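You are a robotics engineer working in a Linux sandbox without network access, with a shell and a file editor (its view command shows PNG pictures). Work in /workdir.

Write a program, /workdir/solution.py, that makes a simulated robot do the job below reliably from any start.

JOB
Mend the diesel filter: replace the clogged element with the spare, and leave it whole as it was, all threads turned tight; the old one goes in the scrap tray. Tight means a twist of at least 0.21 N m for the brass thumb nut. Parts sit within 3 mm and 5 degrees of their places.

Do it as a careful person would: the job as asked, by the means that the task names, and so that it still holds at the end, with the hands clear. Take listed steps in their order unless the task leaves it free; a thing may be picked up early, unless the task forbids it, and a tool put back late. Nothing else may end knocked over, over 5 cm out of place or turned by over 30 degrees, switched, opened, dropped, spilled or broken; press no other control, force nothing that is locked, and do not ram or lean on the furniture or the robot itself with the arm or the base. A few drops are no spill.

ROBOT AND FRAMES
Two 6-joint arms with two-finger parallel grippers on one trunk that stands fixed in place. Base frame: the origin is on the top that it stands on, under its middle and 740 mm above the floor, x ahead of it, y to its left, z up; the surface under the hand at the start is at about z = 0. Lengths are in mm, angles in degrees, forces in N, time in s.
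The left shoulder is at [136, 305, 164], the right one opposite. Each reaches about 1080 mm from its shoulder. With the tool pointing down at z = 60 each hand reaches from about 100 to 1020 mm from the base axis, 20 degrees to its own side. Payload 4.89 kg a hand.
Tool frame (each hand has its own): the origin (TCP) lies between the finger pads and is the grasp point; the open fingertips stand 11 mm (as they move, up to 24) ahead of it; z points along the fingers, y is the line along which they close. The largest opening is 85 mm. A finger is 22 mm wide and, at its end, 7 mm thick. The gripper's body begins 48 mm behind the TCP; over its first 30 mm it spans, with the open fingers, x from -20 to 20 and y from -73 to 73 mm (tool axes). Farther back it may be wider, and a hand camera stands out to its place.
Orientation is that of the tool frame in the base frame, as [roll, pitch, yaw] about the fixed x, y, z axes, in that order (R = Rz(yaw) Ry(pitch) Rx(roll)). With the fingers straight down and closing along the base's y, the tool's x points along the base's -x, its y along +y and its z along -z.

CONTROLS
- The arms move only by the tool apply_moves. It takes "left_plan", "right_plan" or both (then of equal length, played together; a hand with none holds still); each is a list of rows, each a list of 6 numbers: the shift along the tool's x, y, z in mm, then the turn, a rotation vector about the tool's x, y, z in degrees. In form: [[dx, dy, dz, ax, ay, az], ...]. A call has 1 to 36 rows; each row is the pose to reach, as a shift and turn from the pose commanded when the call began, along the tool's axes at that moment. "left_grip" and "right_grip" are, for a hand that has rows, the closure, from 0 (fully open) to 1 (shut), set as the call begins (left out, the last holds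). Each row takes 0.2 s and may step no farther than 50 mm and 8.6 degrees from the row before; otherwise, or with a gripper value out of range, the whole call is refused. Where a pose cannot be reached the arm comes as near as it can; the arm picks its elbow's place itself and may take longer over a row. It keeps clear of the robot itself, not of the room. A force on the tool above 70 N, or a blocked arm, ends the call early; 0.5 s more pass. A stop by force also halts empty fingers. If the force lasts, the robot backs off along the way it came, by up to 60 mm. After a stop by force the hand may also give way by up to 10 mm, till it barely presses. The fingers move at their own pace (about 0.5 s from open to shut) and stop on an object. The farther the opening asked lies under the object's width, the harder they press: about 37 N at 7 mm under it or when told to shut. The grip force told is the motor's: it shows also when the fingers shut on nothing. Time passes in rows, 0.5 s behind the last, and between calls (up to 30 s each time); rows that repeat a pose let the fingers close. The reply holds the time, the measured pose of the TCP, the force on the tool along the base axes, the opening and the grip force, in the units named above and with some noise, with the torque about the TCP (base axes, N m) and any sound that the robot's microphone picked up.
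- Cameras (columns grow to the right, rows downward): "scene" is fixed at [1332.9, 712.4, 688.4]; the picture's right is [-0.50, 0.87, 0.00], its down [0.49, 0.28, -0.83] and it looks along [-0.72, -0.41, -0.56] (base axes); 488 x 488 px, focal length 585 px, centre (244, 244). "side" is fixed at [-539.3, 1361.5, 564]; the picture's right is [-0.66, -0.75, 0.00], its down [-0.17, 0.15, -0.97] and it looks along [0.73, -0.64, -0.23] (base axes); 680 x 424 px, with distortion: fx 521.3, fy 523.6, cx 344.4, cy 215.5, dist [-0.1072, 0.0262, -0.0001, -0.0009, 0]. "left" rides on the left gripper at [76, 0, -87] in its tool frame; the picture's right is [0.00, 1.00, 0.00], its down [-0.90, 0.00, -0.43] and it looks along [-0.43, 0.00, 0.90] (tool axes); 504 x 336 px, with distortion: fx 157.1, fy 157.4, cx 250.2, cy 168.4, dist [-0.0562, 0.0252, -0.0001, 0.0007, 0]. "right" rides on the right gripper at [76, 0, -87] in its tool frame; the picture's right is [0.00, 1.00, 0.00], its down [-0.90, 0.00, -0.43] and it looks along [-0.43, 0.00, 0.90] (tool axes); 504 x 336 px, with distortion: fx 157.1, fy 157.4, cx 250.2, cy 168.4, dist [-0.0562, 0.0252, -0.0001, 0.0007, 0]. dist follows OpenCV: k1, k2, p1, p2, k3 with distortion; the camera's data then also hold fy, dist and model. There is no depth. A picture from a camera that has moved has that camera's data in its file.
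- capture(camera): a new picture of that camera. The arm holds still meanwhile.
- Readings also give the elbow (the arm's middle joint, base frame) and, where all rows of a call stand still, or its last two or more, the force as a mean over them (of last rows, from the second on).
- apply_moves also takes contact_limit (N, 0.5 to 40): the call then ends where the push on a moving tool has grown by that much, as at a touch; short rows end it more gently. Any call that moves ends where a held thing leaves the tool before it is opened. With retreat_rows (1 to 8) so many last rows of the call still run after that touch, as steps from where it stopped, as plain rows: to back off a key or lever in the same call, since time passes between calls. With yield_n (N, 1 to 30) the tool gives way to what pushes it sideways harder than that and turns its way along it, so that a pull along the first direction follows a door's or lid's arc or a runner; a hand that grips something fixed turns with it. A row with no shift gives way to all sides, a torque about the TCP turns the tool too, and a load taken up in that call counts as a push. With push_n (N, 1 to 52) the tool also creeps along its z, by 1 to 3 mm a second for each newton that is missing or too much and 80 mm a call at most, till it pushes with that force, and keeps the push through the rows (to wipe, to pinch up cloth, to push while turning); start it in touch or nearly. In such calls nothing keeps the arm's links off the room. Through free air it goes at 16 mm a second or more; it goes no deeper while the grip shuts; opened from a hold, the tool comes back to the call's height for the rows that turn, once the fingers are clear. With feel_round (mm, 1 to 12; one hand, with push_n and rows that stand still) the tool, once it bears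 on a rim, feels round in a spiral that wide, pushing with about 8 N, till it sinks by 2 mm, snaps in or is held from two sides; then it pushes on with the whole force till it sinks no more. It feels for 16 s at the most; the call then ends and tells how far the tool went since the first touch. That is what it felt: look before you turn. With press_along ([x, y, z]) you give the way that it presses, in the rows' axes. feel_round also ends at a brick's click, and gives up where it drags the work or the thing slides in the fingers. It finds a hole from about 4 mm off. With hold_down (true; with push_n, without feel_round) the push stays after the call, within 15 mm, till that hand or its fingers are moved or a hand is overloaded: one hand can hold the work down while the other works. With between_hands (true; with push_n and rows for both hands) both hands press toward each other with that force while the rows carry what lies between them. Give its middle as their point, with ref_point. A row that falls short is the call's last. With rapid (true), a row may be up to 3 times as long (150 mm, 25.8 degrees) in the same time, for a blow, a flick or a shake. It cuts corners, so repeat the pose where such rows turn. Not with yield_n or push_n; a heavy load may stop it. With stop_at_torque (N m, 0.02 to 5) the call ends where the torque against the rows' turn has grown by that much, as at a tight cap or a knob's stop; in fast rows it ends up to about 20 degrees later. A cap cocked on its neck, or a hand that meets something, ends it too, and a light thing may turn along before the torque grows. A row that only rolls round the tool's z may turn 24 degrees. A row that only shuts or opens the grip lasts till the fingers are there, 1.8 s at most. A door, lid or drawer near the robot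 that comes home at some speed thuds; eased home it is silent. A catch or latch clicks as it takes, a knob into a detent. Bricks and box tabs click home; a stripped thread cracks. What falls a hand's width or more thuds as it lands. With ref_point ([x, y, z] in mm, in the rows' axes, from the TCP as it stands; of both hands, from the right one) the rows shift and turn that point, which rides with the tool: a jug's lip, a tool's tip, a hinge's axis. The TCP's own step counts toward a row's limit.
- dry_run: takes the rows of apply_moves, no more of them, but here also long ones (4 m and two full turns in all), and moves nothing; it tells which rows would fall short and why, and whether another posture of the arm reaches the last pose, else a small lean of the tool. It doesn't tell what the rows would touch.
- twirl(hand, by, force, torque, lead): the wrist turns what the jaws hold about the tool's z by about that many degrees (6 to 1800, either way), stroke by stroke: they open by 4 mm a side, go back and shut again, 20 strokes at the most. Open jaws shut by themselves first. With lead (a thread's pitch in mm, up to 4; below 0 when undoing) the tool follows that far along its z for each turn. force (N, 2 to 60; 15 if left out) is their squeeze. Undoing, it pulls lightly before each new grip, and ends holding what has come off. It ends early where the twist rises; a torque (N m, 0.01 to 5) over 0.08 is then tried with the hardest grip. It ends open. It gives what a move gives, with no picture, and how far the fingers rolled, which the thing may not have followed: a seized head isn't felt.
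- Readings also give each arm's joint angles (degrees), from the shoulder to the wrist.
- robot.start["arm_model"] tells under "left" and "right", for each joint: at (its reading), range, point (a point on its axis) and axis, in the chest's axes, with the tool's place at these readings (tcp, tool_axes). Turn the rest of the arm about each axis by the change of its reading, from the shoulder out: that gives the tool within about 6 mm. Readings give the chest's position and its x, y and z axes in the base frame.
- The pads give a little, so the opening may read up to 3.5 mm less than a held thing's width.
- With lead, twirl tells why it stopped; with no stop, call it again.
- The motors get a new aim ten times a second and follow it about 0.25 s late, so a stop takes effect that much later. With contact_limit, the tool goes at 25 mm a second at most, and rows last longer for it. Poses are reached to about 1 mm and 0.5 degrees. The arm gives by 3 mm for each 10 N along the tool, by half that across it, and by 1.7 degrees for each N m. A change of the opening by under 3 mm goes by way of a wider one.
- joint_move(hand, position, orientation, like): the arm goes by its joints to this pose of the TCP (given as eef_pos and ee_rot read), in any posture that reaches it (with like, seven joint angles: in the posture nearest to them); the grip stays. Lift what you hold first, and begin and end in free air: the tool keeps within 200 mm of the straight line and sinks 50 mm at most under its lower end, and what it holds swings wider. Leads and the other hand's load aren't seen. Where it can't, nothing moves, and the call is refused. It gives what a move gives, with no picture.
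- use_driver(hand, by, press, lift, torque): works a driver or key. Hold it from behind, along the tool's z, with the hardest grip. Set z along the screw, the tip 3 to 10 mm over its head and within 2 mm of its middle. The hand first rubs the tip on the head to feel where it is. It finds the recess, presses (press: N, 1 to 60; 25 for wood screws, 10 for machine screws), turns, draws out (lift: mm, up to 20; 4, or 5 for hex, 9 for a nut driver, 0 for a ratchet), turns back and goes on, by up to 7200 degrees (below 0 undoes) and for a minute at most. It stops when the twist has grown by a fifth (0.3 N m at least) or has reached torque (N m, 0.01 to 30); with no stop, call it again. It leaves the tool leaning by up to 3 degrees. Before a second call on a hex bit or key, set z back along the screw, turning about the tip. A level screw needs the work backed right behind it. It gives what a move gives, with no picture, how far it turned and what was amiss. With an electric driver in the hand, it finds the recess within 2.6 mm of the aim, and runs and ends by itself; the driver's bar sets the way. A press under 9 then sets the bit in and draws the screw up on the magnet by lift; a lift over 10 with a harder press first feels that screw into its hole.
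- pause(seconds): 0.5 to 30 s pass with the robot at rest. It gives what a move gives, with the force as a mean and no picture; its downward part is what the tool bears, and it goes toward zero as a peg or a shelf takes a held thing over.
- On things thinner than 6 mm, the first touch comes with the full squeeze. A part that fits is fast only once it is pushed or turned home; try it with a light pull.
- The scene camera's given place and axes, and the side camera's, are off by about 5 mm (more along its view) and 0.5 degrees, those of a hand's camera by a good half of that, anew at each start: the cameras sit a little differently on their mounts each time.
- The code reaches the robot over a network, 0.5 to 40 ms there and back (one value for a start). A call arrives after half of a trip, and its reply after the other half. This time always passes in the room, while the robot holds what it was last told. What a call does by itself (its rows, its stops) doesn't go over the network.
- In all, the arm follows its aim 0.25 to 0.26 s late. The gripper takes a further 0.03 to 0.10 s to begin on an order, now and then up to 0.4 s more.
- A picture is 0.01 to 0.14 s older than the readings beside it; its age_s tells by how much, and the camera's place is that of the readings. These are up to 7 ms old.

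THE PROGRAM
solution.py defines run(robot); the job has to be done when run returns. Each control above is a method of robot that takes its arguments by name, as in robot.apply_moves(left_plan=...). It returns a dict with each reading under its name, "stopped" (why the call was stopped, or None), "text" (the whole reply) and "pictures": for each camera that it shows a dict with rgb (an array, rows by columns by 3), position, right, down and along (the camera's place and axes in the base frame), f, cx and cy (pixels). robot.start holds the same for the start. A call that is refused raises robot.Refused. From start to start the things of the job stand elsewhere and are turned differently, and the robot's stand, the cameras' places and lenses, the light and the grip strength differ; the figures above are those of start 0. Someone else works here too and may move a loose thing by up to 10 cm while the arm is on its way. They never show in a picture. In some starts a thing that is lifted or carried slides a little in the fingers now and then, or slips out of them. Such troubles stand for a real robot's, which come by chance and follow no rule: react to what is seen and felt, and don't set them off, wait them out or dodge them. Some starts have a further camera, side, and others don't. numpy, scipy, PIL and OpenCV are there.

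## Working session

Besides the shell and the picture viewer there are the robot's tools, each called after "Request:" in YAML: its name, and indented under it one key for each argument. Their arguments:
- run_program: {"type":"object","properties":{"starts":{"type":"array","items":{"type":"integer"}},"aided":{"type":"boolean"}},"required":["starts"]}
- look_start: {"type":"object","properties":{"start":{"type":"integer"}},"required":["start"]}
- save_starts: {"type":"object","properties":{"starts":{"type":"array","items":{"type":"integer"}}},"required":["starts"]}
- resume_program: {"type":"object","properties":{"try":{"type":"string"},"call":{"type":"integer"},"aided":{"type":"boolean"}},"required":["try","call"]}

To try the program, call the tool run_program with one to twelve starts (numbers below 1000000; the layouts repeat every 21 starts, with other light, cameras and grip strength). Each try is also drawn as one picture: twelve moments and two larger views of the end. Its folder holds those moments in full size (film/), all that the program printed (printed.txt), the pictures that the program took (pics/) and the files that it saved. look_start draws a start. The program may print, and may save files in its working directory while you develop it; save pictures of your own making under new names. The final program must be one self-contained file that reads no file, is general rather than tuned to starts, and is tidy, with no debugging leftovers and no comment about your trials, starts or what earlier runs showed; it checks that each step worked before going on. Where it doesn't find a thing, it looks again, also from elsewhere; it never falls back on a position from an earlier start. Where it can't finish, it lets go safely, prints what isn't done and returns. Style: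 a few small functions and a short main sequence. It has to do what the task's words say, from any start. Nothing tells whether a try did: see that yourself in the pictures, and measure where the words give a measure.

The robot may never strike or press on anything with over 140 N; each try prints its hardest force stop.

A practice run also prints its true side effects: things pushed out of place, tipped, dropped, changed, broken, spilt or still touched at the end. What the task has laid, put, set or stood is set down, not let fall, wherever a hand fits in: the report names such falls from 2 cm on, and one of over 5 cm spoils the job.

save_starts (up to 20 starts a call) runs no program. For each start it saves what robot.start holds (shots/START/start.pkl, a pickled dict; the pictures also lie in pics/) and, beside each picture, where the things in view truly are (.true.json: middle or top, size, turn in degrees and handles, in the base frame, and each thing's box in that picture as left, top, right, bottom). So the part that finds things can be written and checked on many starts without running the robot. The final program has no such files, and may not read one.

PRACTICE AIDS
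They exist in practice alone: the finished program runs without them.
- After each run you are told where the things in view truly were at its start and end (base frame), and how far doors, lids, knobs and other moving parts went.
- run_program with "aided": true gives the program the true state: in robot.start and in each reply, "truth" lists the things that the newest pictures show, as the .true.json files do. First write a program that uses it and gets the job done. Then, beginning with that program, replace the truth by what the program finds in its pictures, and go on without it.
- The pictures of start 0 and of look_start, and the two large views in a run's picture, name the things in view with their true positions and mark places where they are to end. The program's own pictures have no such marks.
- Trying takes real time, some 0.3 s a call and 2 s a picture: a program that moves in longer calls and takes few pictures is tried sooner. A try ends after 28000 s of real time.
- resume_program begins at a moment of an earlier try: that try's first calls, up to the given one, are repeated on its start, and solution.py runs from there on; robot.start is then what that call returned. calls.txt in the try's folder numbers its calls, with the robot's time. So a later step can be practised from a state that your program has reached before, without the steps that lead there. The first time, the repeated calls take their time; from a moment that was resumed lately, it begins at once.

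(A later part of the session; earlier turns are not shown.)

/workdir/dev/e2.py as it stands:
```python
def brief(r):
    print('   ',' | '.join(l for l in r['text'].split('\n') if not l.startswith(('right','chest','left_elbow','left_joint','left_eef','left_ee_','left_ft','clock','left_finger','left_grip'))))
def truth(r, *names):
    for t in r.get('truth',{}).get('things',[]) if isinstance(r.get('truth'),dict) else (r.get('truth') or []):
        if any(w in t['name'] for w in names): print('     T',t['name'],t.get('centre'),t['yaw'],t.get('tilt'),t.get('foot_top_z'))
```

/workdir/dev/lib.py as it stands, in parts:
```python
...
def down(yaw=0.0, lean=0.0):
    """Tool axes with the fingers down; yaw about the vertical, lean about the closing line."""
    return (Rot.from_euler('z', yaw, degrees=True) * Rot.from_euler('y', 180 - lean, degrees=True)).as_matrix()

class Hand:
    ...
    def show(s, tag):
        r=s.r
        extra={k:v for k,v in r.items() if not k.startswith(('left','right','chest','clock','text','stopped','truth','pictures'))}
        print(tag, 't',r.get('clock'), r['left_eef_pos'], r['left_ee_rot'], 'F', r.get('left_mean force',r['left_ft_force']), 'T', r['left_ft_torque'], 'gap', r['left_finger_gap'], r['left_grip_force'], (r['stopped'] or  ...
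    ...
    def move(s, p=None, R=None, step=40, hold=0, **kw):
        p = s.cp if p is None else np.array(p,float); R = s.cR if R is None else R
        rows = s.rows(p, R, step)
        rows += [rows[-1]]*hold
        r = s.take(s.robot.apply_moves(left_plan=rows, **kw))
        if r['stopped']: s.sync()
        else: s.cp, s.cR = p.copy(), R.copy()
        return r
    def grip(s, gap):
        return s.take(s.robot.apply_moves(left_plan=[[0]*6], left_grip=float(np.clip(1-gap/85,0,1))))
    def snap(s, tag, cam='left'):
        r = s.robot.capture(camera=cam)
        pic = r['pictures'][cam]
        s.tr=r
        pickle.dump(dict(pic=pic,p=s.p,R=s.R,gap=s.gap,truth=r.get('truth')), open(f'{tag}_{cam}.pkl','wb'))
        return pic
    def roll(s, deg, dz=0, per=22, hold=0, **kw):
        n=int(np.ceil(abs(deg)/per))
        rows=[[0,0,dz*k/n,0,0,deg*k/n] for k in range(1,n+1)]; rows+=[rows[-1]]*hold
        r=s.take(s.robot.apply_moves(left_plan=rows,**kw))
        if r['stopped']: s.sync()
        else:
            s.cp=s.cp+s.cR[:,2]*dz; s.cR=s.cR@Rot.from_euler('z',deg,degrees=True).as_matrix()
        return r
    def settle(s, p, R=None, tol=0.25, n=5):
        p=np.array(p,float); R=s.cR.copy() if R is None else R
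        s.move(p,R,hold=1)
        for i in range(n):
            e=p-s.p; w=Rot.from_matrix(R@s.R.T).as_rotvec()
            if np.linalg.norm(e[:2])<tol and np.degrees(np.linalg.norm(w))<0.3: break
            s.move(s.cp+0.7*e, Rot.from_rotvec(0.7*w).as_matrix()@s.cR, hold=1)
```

```bash
cd /workdir; cut -c1-330 runs/009_start0/printed.txt
```

```text
grip t 14.1 [831.1, 320.2, 143.3] [-179.8, -0.2, 20.0] F [0.55, 1.22, 0.84] T [0.11, 0.01, -0.04] gap 31.4 37.3  
break -0.035 t 17.2 [831.1, 320.3, 143.3] [-179.9, 0.0, 21.7] F [1.58, 1.67, 3.41] T [0.1, -0.04, -0.03] gap 31.1 37.2  
break -0.055 t 20.3 [831.0, 320.2, 143.3] [-179.8, -0.3, 23.9] F [2.86, 1.2, 2.07] T [0.02, -0.02, -0.06] gap 31.1 36.9  
break -0.005 t 23.4 [831.0, 320.3, 143.3] [-179.9, -0.1, 25.8] F [2.4, 1.91, 1.74] T [0.04, -0.06, 0.02] gap 31.1 36.4  
break -0.045 t 26.6 [830.9, 320.3, 143.4] [-179.9, 0.0, 27.7] F [4.78, -0.82, 1.58] T [0.08, -0.03, -0.02] gap 31.1 37.1  
break -0.010 t 29.7 [830.7, 320.3, 143.4] [-179.9, -0.2, 29.6] F [2.39, -1.77, 2.57] T [0.1, 0.06, -0.04] gap 31.1 36.6  
break 0.000 t 32.8 [830.8, 320.4, 143.4] [180.0, 0.1, 31.9] F [2.44, -1.87, 2.4] T [-0.05, -0.01, 0.01] gap 31.1 37.4  
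break -0.030 t 35.9 [830.7, 320.3, 143.4] [-179.9, -0.1, 33.9] F [3.45, 1.05, 1.91] T [0.05, 0.01, -0.04] gap 31.1 36.4  
break -0.010 t 39.0 [830.7, 320.3, 143.4] [-179.8, -0.3, 35.8] F [3.97, 0.36, 1.76] T [0.04, 0.01, -0.01] gap 31.1 37.3  
stroke t 42.6 [830.7, 320.0, 144.3] [179.9, -0.2, -20.1] F [-0.1, -0.5, 0.5] T [0.08, -0.03, -0.04] gap 31.1 37.1  
 regrip t 48.8 [830.0, 319.9, 143.5] [-179.8, 0.1, 20.0] F [-0.05, -0.71, 0.52] T [-0.02, -0.01, 0.01] gap 31.8 36.3  
stroke t 52.5 [830.0, 320.0, 144.6] [-179.8, 0.1, -19.7] F [-3.6, -1.5, 4.0] T [0.05, 0.04, 0.02] gap 31.8 37.0  
 regrip t 59.8 [831.0, 320.1, 144.6] [180.0, 0.2, 20.1] F [-0.38, 0.39, 0.23] T [-0.06, -0.02, 0.02] gap 31.7 37.0  
stroke t 63.5 [830.5, 320.0, 146.1] [180.0, -0.1, -19.8] F [0.0, -0.7, 3.4] T [0.01, 0.0, -0.06] gap 31.7 36.3  
 regrip t 69.8 [829.7, 320.0, 145.5] [-180.0, 0.0, 20.0] F [0.22, -0.45, 0.29] T [-0.04, -0.02, 0.0] gap 31.2 36.9  
stroke t 73.5 [829.5, 319.9, 146.7] [180.0, 0.1, -19.9] F [-1.0, 0.1, 2.3] T [0.04, -0.02, -0.01] gap 31.2 36.6  
 regrip t 79.7 [829.8, 319.9, 146.4] [179.8, 0.1, 20.0] F [-0.48, 0.36, 0.13] T [0.01, -0.01, 0.01] gap 32.1 36.8  
stroke t 83.5 [829.6, 320.1, 147.5] [-180.0, 0.1, -19.9] F [-2.4, 1.4, -1.5] T [-0.01, 0.0, 0.0] gap 32.1 37.2  
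 regrip t 89.7 [830.7, 320.2, 147.9] [-179.7, 0.1, 20.2] F [-0.93, 1.72, 0.09] T [0.09, 0.02, -0.02] gap 31.5 37.0  
stroke t 93.4 [830.2, 319.9, 149.0] [-180.0, 0.0, -19.9] F [0.3, 0.4, -0.3] T [-0.03, 0.01, 0.01] gap 31.5 36.8  
  pull t 94.7 [830.2, 319.9, 149.0] [-180.0, 0.0, -20.0] F [-0.8, -0.8, -1.5] T [0.02, 0.03, 0.05] gap 31.5 36.3 stopped in row 4 (left hand): CONTACT 
 regrip t 101.0 [830.0, 320.3, 149.9] [180.0, 0.2, 20.2] F [0.21, -0.61, 0.39] T [-0.03, -0.05, -0.03] gap 31.2 37.2  
stroke t 104.7 [830.3, 320.1, 150.7] [180.0, 0.1, -19.6] F [0.3, -0.2, 3.6] T [0.01, 0.0, 0.03] gap 31.2 36.6  
  pull t 106.4 [830.1, 320.4, 153.1] [-180.0, 0.1, -19.9] F [-0.09, 0.21, -0.75] T [-0.02, 0.01, 0.01] gap 31.2 36.9  
     T brass thumb nut [829.0, 319.0, 151.0] -97.0 0 [144.0, 159.0]
     T brass thumb nut [832.0, 321.0, 140.0] -98.0 0 [132.0, 148.0]
over t 113.2 [832.2, 321.6, 159.7] [-180.0, -0.3, -20.3] F [1.0, -0.5, 0.1] T [-0.03, 0.0, 0.0] gap 31.2 37.0  
feel t 116.7 [830.2, 320.2, 150.9] [179.8, -0.3, -20.4] F [-1.88, -0.87, 5.39] T [0.01, 0.0, 0.02] gap 31.2 36.5 stopped in row 2 (left hand): it sank and bears again, or is held from two sides; the commanded pose is now the measured one {'the left tool went since the first touch': [-1.7, -1.4, -5.6]}
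    left_mean force: [-1.88, -0.87, 5.39] | left joints allow a turn about the tool's z of: [330.0, -10.0] | the left tool went since the first touch: [-1.7, -1.4, -5.6] | stopped in row 2 (left hand): it sank and bears again, or is held from two sides; the commanded pose is now the measured one
     T brass thumb nut [830.0, 320.0, 131.0] -97.0 0 [124.0, 139.0]
stroke t 120.7 [830.1, 320.1, 149.2] [179.8, -0.2, 19.5] F [-0.9, 0.0, 2.3] T [0.03, 0.05, 0.01] gap 30.8 36.7  
     T brass thumb nut [830.0, 320.0, 130.0] -57.0 0 [122.0, 137.0]
 regrip t 131.6 [830.0, 320.0, 148.9] [179.9, -0.1, -20.1] F [-0.19, -0.2, 0.52] T [-0.01, 0.01, 0.04] gap 31.6 36.9  
stroke t 135.6 [830.0, 320.0, 147.7] [179.9, -0.1, 19.8] F [-0.5, -0.1, 4.4] T [0.01, 0.05, 0.06] gap 31.6 36.4  
     T brass thumb nut [830.0, 320.0, 129.0] -17.0 0 [121.0, 136.0]
 regrip t 147.0 [830.5, 319.9, 147.1] [-179.9, -0.1, -19.9] F [0.41, 1.85, 0.69] T [0.06, -0.03, 0.02] gap 32.0 36.6  
stroke t 151.0 [830.3, 320.0, 145.9] [-180.0, -0.2, 19.7] F [-0.7, 1.4, 3.7] T [-0.02, -0.02, 0.03] gap 32.0 37.0  
     T brass thumb nut [830.0, 320.0, 128.0] 23.0 0 [120.0, 135.0]
 regrip t 162.2 [829.7, 320.0, 145.1] [179.9, -0.3, -19.7] F [0.08, 0.7, 0.22] T [0.0, -0.02, 0.01] gap 31.1 37.3  
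stroke t 166.2 [829.3, 319.9, 143.5] [179.6, -0.2, 20.2] F [-1.0, 0.4, 3.9] T [0.0, 0.03, 0.03] gap 30.6 37.1  
     T brass thumb nut [830.0, 320.0, 127.0] 64.0 0 [119.0, 134.0]
 regrip t 177.5 [829.8, 320.2, 142.9] [179.9, -0.2, -20.0] F [0.23, 0.95, 0.2] T [0.05, -0.01, 0.02] gap 31.5 37.0  
stroke t 181.5 [829.7, 320.0, 141.7] [179.9, -0.2, 19.8] F [-0.2, -0.1, 4.6] T [0.03, 0.07, 0.0] gap 31.5 36.6  
     T brass thumb nut [830.0, 320.0, 125.0] 103.0 0 [118.0, 133.0]
 regrip t 191.8 [830.1, 319.8, 140.6] [180.0, -0.1, -20.1] F [-0.06, 0.16, 0.4] T [-0.04, 0.0, 0.02] gap 31.4 36.7  
stroke t 195.8 [830.1, 320.3, 139.4] [180.0, -0.1, 20.2] F [-1.5, 0.5, 4.1] T [-0.01, 0.05, 0.04] gap 31.4 37.1  
     T brass thumb nut [830.0, 320.0, 124.0] 143.0 0 [117.0, 132.0]
 regrip t 207.1 [829.8, 320.0, 139.5] [-180.0, -0.1, -19.8] F [0.12, 0.13, 1.94] T [0.08, -0.01, -0.02] gap 30.5 36.5  
stroke t 208.7 [829.9, 320.0, 139.5] [-180.0, 0.0, -88.2] F [1.2, -0.2, 0.9] T [-0.01, 0.05, 0.0] gap 30.5 36.7 stopped in row 4 (left hand): the torque grew by the amount asked; the commanded pose is now the measured one 
     T brass thumb nut [830.0, 320.0, 124.0] 76.0 0 [117.0, 132.0]
tight -0.010 t 215.3 [829.9, 320.0, 139.5] [-179.9, 0.0, -92.7] F [0.06, -0.15, -0.27] T [0.0, 0.0, -0.04] gap 30.9 36.5  
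tight 0.030 t 218.4 [829.9, 320.0, 139.5] [-179.9, 0.0, -95.9] F [-0.18, -0.12, 0.15] T [-0.04, 0.0, 0.04] gap 30.9 36.9  
tight 0.040 t 221.5 [829.9, 320.0, 139.5] [-179.9, 0.0, -98.8] F [2.2, -2.28, -0.12] T [0.06, 0.03, 0.02] gap 30.9 36.5  
tight 0.040 t 224.6 [829.9, 320.1, 139.5] [-179.9, -0.1, -101.9] F [3.09, -2.68, -0.13] T [-0.04, -0.01, 0.05] gap 30.9 36.2  
tight 0.060 t 227.7 [829.9, 320.1, 139.5] [-179.9, -0.1, -104.9] F [2.73, -2.02, 0.03] T [0.02, 0.0, 0.05] gap 30.9 36.3  
tight 0.040 t 230.9 [829.9, 320.1, 139.5] [-179.9, -0.1, -107.8] F [2.21, -2.22, 0.0] T [0.02, 0.02, 0.03] gap 30.9 36.3  
tight 0.025 t 234.0 [829.9, 320.1, 139.5] [-179.9, -0.1, -110.9] F [2.26, -2.33, 0.31] T [0.06, 0.06, 0.05] gap 30.9 36.9  
tight 0.025 t 237.1 [829.9, 320.1, 139.5] [-179.9, -0.1, -113.8] F [-1.17, -3.22, 0.3] T [0.02, -0.03, 0.0] gap 30.9 36.8  
tight 0.050 t 240.2 [829.9, 320.1, 139.5] [-179.9, -0.1, -116.7] F [2.24, -2.04, 0.16] T [0.04, 0.02, 0.05] gap 30.9 37.2  
tight 0.010 t 243.3 [829.9, 320.1, 139.5] [-179.9, -0.1, -120.0] F [2.6, -2.3, 0.05] T [0.04, 0.0, 0.03] gap 30.9 36.6  
tight 0.015 t 246.5 [829.9, 320.1, 139.4] [-179.9, -0.1, -123.0] F [-3.55, -1.13, 2.52] T [-0.01, -0.04, 0.02] gap 30.9 36.4  
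tight 0.020 t 249.6 [829.9, 320.1, 139.4] [-179.9, -0.1, -125.9] F [0.2, -0.13, 0.27] T [-0.01, -0.03, 0.03] gap 30.9 36.8  
tight 0.030 t 252.7 [829.9, 320.1, 139.4] [-179.9, -0.1, -128.8] F [3.49, 1.2, 0.09] T [-0.04, 0.01, 0.05] gap 30.9 36.2  
tight 0.060 t 255.8 [829.9, 320.1, 139.4] [-179.9, -0.1, -131.9] F [-0.3, -0.06, 2.64] T [0.0, 0.02, 0.05] gap 30.9 37.3  
tight 0.030 t 258.9 [829.9, 320.1, 139.4] [-179.9, -0.1, -134.9] F [1.93, -2.04, 2.53] T [0.04, 0.02, 0.03] gap 30.9 36.6  
tight 0.040 t 262.1 [829.9, 320.1, 139.4] [-179.9, -0.1, -137.8] F [0.11, -0.14, 0.0] T [0.01, 0.03, 0.02] gap 30.9 36.7  
tight 0.055 t 265.2 [829.9, 320.0, 139.4] [-180.0, -0.1, -140.6] F [-0.12, 0.1, 0.05] T [0.0, -0.02, 0.04] gap 30.9 36.7  
tight 0.040 t 268.3 [829.9, 320.0, 139.4] [180.0, -0.1, -143.8] F [-0.01, 0.01, 0.07] T [0.01, 0.01, 0.04] gap 30.9 36.7  
tight 0.080 t 271.4 [829.9, 320.0, 139.4] [-180.0, -0.1, -146.6] F [0.13, 0.2, 0.13] T [-0.02, -0.03, 0.07] gap 30.9 36.4  
tight 0.055 t 274.5 [829.9, 320.0, 139.4] [-180.0, -0.1, -149.9] F [-0.11, -0.04, 2.59] T [0.0, 0.05, 0.05] gap 30.9 36.7  
tight 0.070 t 277.7 [829.9, 320.0, 139.4] [-180.0, -0.1, -152.7] F [-0.08, -0.23, 0.06] T [-0.02, -0.01, 0.06] gap 30.9 36.5  
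tight 0.075 t 280.8 [829.9, 320.0, 139.4] [-180.0, 0.0, -155.7] F [-0.48, -0.06, 2.57] T [-0.01, -0.01, 0.08] gap 30.9 36.4  
tight 0.085 t 283.9 [829.9, 320.0, 139.4] [-180.0, 0.0, -158.8] F [0.12, -0.37, 3.02] T [0.0, -0.03, 0.09] gap 30.9 37.0  
tight 0.040 t 287.0 [829.9, 320.0, 139.4] [-180.0, 0.0, -161.6] F [0.41, -0.59, 0.25] T [-0.01, 0.04, 0.05] gap 30.9 36.7  
tight 0.055 t 290.1 [829.9, 320.0, 139.4] [180.0, 0.0, -164.9] F [-0.01, -0.13, 0.3] T [-0.04, -0.01, 0.06] gap 30.9 37.2  
tight 0.090 t 293.3 [829.9, 320.0, 139.4] [180.0, 0.0, -167.7] F [-2.39, 2.19, 0.27] T [-0.02, -0.01, 0.08] gap 30.9 36.5  
tight 0.065 t 296.4 [829.9, 320.0, 139.4] [-180.0, 0.0, -170.7] F [0.4, -0.18, 0.07] T [0.03, 0.01, 0.08] gap 30.9 36.9  
tight 0.050 t 299.5 [829.9, 320.0, 139.4] [180.0, -0.1, -173.9] F [-3.26, -1.06, 0.12] T [0.0, -0.04, 0.03] gap 30.9 36.1  
tight 0.080 t 302.6 [829.9, 320.0, 139.4] [180.0, 0.0, -176.8] F [0.08, 0.05, -0.02] T [0.01, 0.01, 0.08] gap 30.9 36.5  
tight 0.085 t 305.7 [829.9, 320.0, 139.4] [180.0, 0.0, -179.7] F [-2.45, 2.27, 0.45] T [-0.04, -0.03, 0.08] gap 30.9 36.6  
     T brass thumb nut [830.0, 320.0, 124.0] -14.0 0 [116.0, 131.0]
```

```bash
cd /workdir; tail -3 runs/009_start0/calls.txt; cat > dev/e3.py <<'EOF'
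def run(robot):
    h=Hand(robot)
    tot=0
    for lim in (0.1,0.15,0.2,0.25,0.3,0.35,0.4,0.5,0.6,0.7,0.8,1.0,1.3):
        h.grip(42); h.move([830,320,143],down(90)); h.settle([830,320,143],down(90),n=2); h.grip(20)
        R0=h.R.copy(); h.show('  before')
        r=h.roll(170,per=5,stop_at_torque=lim)
        d=np.degrees(Rot.from_matrix(R0.T@h.R).as_rotvec()[2]); tot+=d
        h.show(f'lim {lim} turned {d:.1f} total {tot:.1f}')
        h.snap('k'); truth(h.tr,'brass','filter cover')
        if 'crack' in r['text']: brief(r); break
EOF
cat dev/lib.py dev/e2.py dev/e3.py > solution.py
```

```text
238 304.7 s pause
239 305.7 s pause
240 305.8 s capture
```

Request:
resume_program:
  try: "009_start0"
  call: 239
  aided: true

```text
start 0: the program ran to its end; ended at 456 s after 102 calls; force stops 0; side effects: diesel nut is still touched; picture: runs/010_start0/film.png
truly, at the start (base frame, mm): spare middle [940.0, 355.0, 32.0], turned 54.0 degrees; filter cover middle [830.0, 320.0, 76.0], turned -180.0 degrees; brass thumb nut middle [830.0, 320.0, 124.0], turned -180.0 degrees; scrap tray top [694.0, 372.0, 4.0], turned -7.0 degrees; model boat leaflet middle [469.0, -20.0, 133.0], turned -90.0 degrees; cabin roof middle [322.0, -20.0, 21.0], turned -90.0 degrees; model hull middle [205.0, -20.0, 26.0], turned -90.0 degrees; red cabin middle [290.0, 280.0, 21.0], turned -90.0 degrees; blue cabin middle [290.0, 390.0, 17.0], turned -90.0 degrees
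truly, at the end (base frame, mm): spare middle [940.0, 355.0, 32.0], turned 54.0 degrees; filter cover middle [830.0, 320.0, 76.0], turned -146.0 degrees; brass thumb nut middle [830.0, 320.0, 123.0], turned -131.0 degrees; scrap tray top [694.0, 372.0, 4.0], turned -7.0 degrees; diesel filter leaflet middle [831.0, 143.0, 133.0], turned 180.0 degrees; scrap tray middle [694.0, 372.0, 15.0], turned 173.0 degrees; model boat leaflet middle [469.0, -20.0, 133.0], turned -90.0 degrees; cabin roof middle [322.0, -20.0, 21.0], turned -90.0 degrees; model hull middle [205.0, -20.0, 26.0], turned -90.0 degrees; fuse box leaflet middle [820.0, -81.0, 133.0], turned 0.0 degrees; nutcracker middle [1270.0, 260.0, 196.0], turned 180.0 degrees; red cabin middle [290.0, 280.0, 21.0], turned -90.0 degrees
0.0 0 [116.0, 131.0]
  before t 364.4 [830.0, 320.4, 142.7] [-179.8, 0.1, -89.8] F [-1.01, -0.49, 0.23] T [-0.03, -0.12, -0.01] gap 32.1 36.4  
lim 0.5 turned 20.3 total 168.8 t 366.5 [830.3, 320.6, 142.9] [-179.9, 0.2, -110.1] F [-0.1, -0.5, -1.0] T [0.01, -0.03, -0.19] gap 31.1 36.8 stopped in row 5 (left hand): the torque grew by the amount asked; the commanded pose is now the measured one 
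     T filter cover [830.0, 320.0, 76.0] -146.0 0 [35.0, 116.0]
     T brass thumb nut [830.0, 320.0, 123.0] -124.0 0 [116.0, 131.0]
  before t 372.2 [830.0, 320.3, 143.6] [-179.9, 0.0, -89.9] F [1.76, 0.27, 0.73] T [-0.03, -0.14, -0.07] gap 32.1 36.7  
lim 0.6 turned 169.7 total 338.5 t 381.9 [830.1, 319.4, 142.6] [180.0, 0.2, 100.4] F [0.1, -0.2, -0.6] T [-0.03, -0.02, 0.11] gap 31.2 36.3  
     T filter cover [830.0, 320.0, 76.0] -146.0 0 [35.0, 116.0]
     T brass thumb nut [830.0, 320.0, 123.0] -126.0 0 [116.0, 131.0]
  before t 391.4 [830.1, 319.6, 143.7] [-179.8, 0.0, -89.8] F [1.42, 0.26, 0.86] T [0.03, 0.16, 0.04] gap 31.7 36.3  
lim 0.7 turned 170.0 total 508.5 t 402.3 [830.1, 319.6, 143.5] [-179.9, 0.0, 100.2] F [-0.6, 0.2, -0.9] T [-0.04, 0.0, 0.02] gap 31.4 36.4  
     T filter cover [830.0, 320.0, 76.0] -146.0 0 [35.0, 116.0]
     T brass thumb nut [830.0, 320.0, 123.0] -128.0 0 [116.0, 131.0]
  before t 410.9 [830.0, 320.1, 143.0] [179.9, 0.1, -89.9] F [-0.05, -0.14, 0.04] T [0.07, 0.15, -0.01] gap 31.7 36.9  
lim 0.8 turned 170.0 total 678.5 t 420.6 [830.0, 319.8, 142.9] [179.9, 0.1, 100.1] F [0.8, -0.1, 0.1] T [0.01, -0.04, -0.02] gap 31.3 37.1  
     T filter cover [830.0, 320.0, 76.0] -146.0 0 [35.0, 116.0]
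     T brass thumb nut [830.0, 320.0, 123.0] -129.0 0 [116.0, 131.0]
  before t 430.1 [829.9, 318.9, 144.0] [179.9, -0.1, -89.8] F [1.84, -1.33, 0.37] T [-0.01, -0.04, 0.0] gap 31.6 36.9  
lim 1.0 turned 169.9 total 848.4 t 439.4 [830.1, 318.9, 143.1] [-179.9, 0.0, 100.3] F [0.8, 0.5, -0.2] T [-0.04, 0.08, 0.07] gap 31.6 36.7  
     T filter cover [830.0, 320.0, 76.0] -146.0 0 [35.0, 116.0]
     T brass thumb nut [830.0, 320.0, 123.0] -130.0 0 [116.0, 131.0]
  before t 448.9 [830.0, 320.0, 142.6] [-179.9, -0.3, -90.0] F [0.37, -0.05, 0.43] T [0.02, 0.24, 0.08] gap 31.6 36.4  
lim 1.3 turned 170.0 total 1018.4 t 456.2 [829.9, 319.9, 142.8] [179.6, -0.1, 100.0] F [3.3, 2.9, -0.1] T [0.03, 0.05, 0.09] gap 31.6 36.8  
     T filter cover [830.0, 320.0, 76.0] -146.0 0 [35.0, 116.0]
     T brass thumb nut [830.0, 320.0, 123.0] -131.0 0 [116.0, 131.0]
```

```bash
cd /workdir; cut -c1-250 runs/010_start0/printed.txt
```

```text
  before t 313.2 [829.9, 320.5, 143.0] [179.9, 0.0, -89.9] F [0.2, -0.07, 0.56] T [0.02, -0.03, 0.0] gap 30.8 37.0  
lim 0.1 turned 87.6 total 87.6 t 317.5 [830.5, 319.9, 142.7] [-180.0, 0.1, -177.5] F [-0.6, 0.0, 0.2] T [0.03, -0.01, -0.09] gap 30.8 36.9 stopped in row 19 (left hand): the torque grew by the amount asked; the commanded pose is now the measured one 
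     T filter cover [830.0, 320.0, 76.0] -146.0 0 [35.0, 116.0]
     T brass thumb nut [830.0, 320.0, 124.0] -102.0 0 [116.0, 131.0]
  before t 324.8 [830.0, 319.1, 143.4] [179.8, 0.2, -89.8] F [-3.54, 0.26, 0.59] T [0.02, 0.08, 0.05] gap 31.0 37.2  
lim 0.15 turned 6.9 total 94.5 t 325.9 [829.9, 319.1, 143.4] [179.9, 0.2, -96.7] F [-0.3, 0.8, -0.2] T [0.01, 0.01, 0.03] gap 31.0 36.6 stopped in row 3 (left hand): the torque grew by the amount asked; the commanded pose is now the measured one 
     T filter cover [830.0, 320.0, 76.0] -146.0 0 [35.0, 116.0]
     T brass thumb nut [830.0, 320.0, 123.0] -110.0 0 [116.0, 131.0]
  before t 331.2 [830.0, 320.5, 143.5] [180.0, 0.0, -90.1] F [0.95, 0.15, 0.37] T [0.02, -0.1, -0.01] gap 31.6 37.1  
lim 0.2 turned 6.2 total 100.7 t 332.2 [830.0, 320.4, 143.3] [-179.9, 0.0, -96.3] F [-0.1, -1.0, 1.0] T [0.01, -0.05, -0.19] gap 30.9 36.8 stopped in row 3 (left hand): the torque grew by the amount asked; the commanded pose is now the measured one 
     T filter cover [830.0, 320.0, 76.0] -146.0 0 [35.0, 116.0]
     T brass thumb nut [830.0, 320.0, 123.0] -112.0 0 [116.0, 131.0]
  before t 337.5 [830.2, 320.3, 143.5] [-179.9, 0.0, -90.1] F [0.3, 0.36, 0.56] T [-0.01, 0.0, -0.03] gap 31.3 37.0  
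lim 0.25 turned 8.9 total 109.6 t 338.6 [830.1, 320.1, 143.4] [-179.7, 0.1, -99.0] F [-0.3, -0.9, 2.5] T [0.0, 0.01, -0.15] gap 30.9 36.8 stopped in row 4 (left hand): the torque grew by the amount asked; the commanded pose is now the measured one 
     T filter cover [830.0, 320.0, 76.0] -146.0 0 [35.0, 116.0]
     T brass thumb nut [830.0, 320.0, 123.0] -114.0 0 [116.0, 131.0]
  before t 344.1 [830.0, 319.7, 142.7] [179.9, -0.2, -90.3] F [0.72, -0.24, 0.34] T [0.0, -0.14, 0.0] gap 31.9 36.9  
lim 0.3 turned 10.6 total 120.2 t 345.4 [830.2, 320.9, 142.6] [-180.0, 0.1, -100.9] F [-0.9, -0.8, 1.0] T [-0.06, 0.1, -0.17] gap 30.5 36.7 stopped in row 3 (left hand): the torque grew by the amount asked; the commanded pose is now the measured one 
     T filter cover [830.0, 320.0, 76.0] -146.0 0 [35.0, 116.0]
     T brass thumb nut [830.0, 320.0, 123.0] -116.0 0 [116.0, 131.0]
  before t 350.0 [830.2, 320.1, 142.2] [-179.9, 0.1, -89.9] F [1.22, -0.42, 0.78] T [-0.02, 0.02, 0.02] gap 32.1 36.7  
lim 0.35 turned 12.9 total 133.1 t 351.6 [830.3, 320.2, 142.3] [-179.9, 0.1, -102.8] F [-0.7, 0.5, 0.6] T [-0.03, 0.06, -0.15] gap 30.7 37.0 stopped in row 4 (left hand): the torque grew by the amount asked; the commanded pose is now the measured one
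     T filter cover [830.0, 320.0, 76.0] -146.0 0 [35.0, 116.0]
     T brass thumb nut [830.0, 320.0, 123.0] -118.0 0 [116.0, 131.0]
  before t 357.1 [830.0, 320.2, 143.1] [179.8, -0.1, -90.2] F [0.78, -0.2, 0.12] T [0.08, -0.27, 0.0] gap 32.2 36.8  
lim 0.4 turned 15.4 total 148.5 t 358.9 [830.0, 320.4, 143.0] [179.9, -0.1, -105.6] F [0.2, 0.6, 1.4] T [-0.06, -0.07, -0.22] gap 30.7 36.7 stopped in row 4 (left hand): the torque grew by the amount asked; the commanded pose is now the measured one 
     T filter cover [830.0, 320.0, 76.0] -146.0 0 [35.0, 116.0]
     T brass thumb nut [830.0, 320.0, 123.0] -120.0 0 [116.0, 131.0]
  before t 364.4 [830.0, 320.4, 142.7] [-179.8, 0.1, -89.8] F [-1.01, -0.49, 0.23] T [-0.03, -0.12, -0.01] gap 32.1 36.4  
lim 0.5 turned 20.3 total 168.8 t 366.5 [830.3, 320.6, 142.9] [-179.9, 0.2, -110.1] F [-0.1, -0.5, -1.0] T [0.01, -0.03, -0.19] gap 31.1 36.8 stopped in row 5 (left hand): the torque grew by the amount asked; the commanded pose is now the measured on
     T filter cover [830.0, 320.0, 76.0] -146.0 0 [35.0, 116.0]
     T brass thumb nut [830.0, 320.0, 123.0] -124.0 0 [116.0, 131.0]
  before t 372.2 [830.0, 320.3, 143.6] [-179.9, 0.0, -89.9] F [1.76, 0.27, 0.73] T [-0.03, -0.14, -0.07] gap 32.1 36.7  
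lim 0.6 turned 169.7 total 338.5 t 381.9 [830.1, 319.4, 142.6] [180.0, 0.2, 100.4] F [0.1, -0.2, -0.6] T [-0.03, -0.02, 0.11] gap 31.2 36.3  
     T filter cover [830.0, 320.0, 76.0] -146.0 0 [35.0, 116.0]
     T brass thumb nut [830.0, 320.0, 123.0] -126.0 0 [116.0, 131.0]
  before t 391.4 [830.1, 319.6, 143.7] [-179.8, 0.0, -89.8] F [1.42, 0.26, 0.86] T [0.03, 0.16, 0.04] gap 31.7 36.3  
lim 0.7 turned 170.0 total 508.5 t 402.3 [830.1, 319.6, 143.5] [-179.9, 0.0, 100.2] F [-0.6, 0.2, -0.9] T [-0.04, 0.0, 0.02] gap 31.4 36.4  
     T filter cover [830.0, 320.0, 76.0] -146.0 0 [35.0, 116.0]
     T brass thumb nut [830.0, 320.0, 123.0] -128.0 0 [116.0, 131.0]
  before t 410.9 [830.0, 320.1, 143.0] [179.9, 0.1, -89.9] F [-0.05, -0.14, 0.04] T [0.07, 0.15, -0.01] gap 31.7 36.9  
lim 0.8 turned 170.0 total 678.5 t 420.6 [830.0, 319.8, 142.9] [179.9, 0.1, 100.1] F [0.8, -0.1, 0.1] T [0.01, -0.04, -0.02] gap 31.3 37.1  
     T filter cover [830.0, 320.0, 76.0] -146.0 0 [35.0, 116.0]
     T brass thumb nut [830.0, 320.0, 123.0] -129.0 0 [116.0, 131.0]
  before t 430.1 [829.9, 318.9, 144.0] [179.9, -0.1, -89.8] F [1.84, -1.33, 0.37] T [-0.01, -0.04, 0.0] gap 31.6 36.9  
lim 1.0 turned 169.9 total 848.4 t 439.4 [830.1, 318.9, 143.1] [-179.9, 0.0, 100.3] F [0.8, 0.5, -0.2] T [-0.04, 0.08, 0.07] gap 31.6 36.7  
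     T filter cover [830.0, 320.0, 76.0] -146.0 0 [35.0, 116.0]
     T brass thumb nut [830.0, 320.0, 123.0] -130.0 0 [116.0, 131.0]
  before t 448.9 [830.0, 320.0, 142.6] [-179.9, -0.3, -90.0] F [0.37, -0.05, 0.43] T [0.02, 0.24, 0.08] gap 31.6 36.4  
lim 1.3 turned 170.0 total 1018.4 t 456.2 [829.9, 319.9, 142.8] [179.6, -0.1, 100.0] F [3.3, 2.9, -0.1] T [0.03, 0.05, 0.09] gap 31.6 36.8  
     T filter cover [830.0, 320.0, 76.0] -146.0 0 [35.0, 116.0]
     T brass thumb nut [830.0, 320.0, 123.0] -131.0 0 [116.0, 131.0]
```

```bash
cd /workdir; cat > dev/e3.py <<'EOF'
def run(robot):
    h=Hand(robot)
    T={t['name']:t for t in (robot.start['truth']['things'] if isinstance(robot.start['truth'],dict) else robot.start['truth'])}
    h.move([830,320,300],down(0),step=48); h.snap('A'); h.snap('A','scene')
    h.move([830,320,170],step=48); h.snap('B')
    h.roll(-120); h.snap('C')
    h.roll(240); h.snap('D')
    h.roll(-120)
    s=np.array(T['spare']['centre'],float)
    d=np.hypot(s[0]-60,s[1]-420); lean=np.clip((d-850)/4.5,0,35)
    R=down(0,lean)
    h.move([830,320,200]); h.move([s[0],s[1],64]-R[:,2]*110,R); h.show('spare'); h.snap('G')
    h.move([s[0],s[1],64]-R[:,2]*45,R); h.show('spare'); h.snap('H')
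    h.move([s[0],s[1],64]-R[:,2]*110,R)
    h.move([800,340,250],down(0),step=48)
    h.move([640,350,300],step=48); h.snap('E')
    h.move([480,350,300],step=48); h.snap('F')
EOF
cat dev/lib.py dev/e2.py dev/e3.py > solution.py
```

```text
(no output)
```

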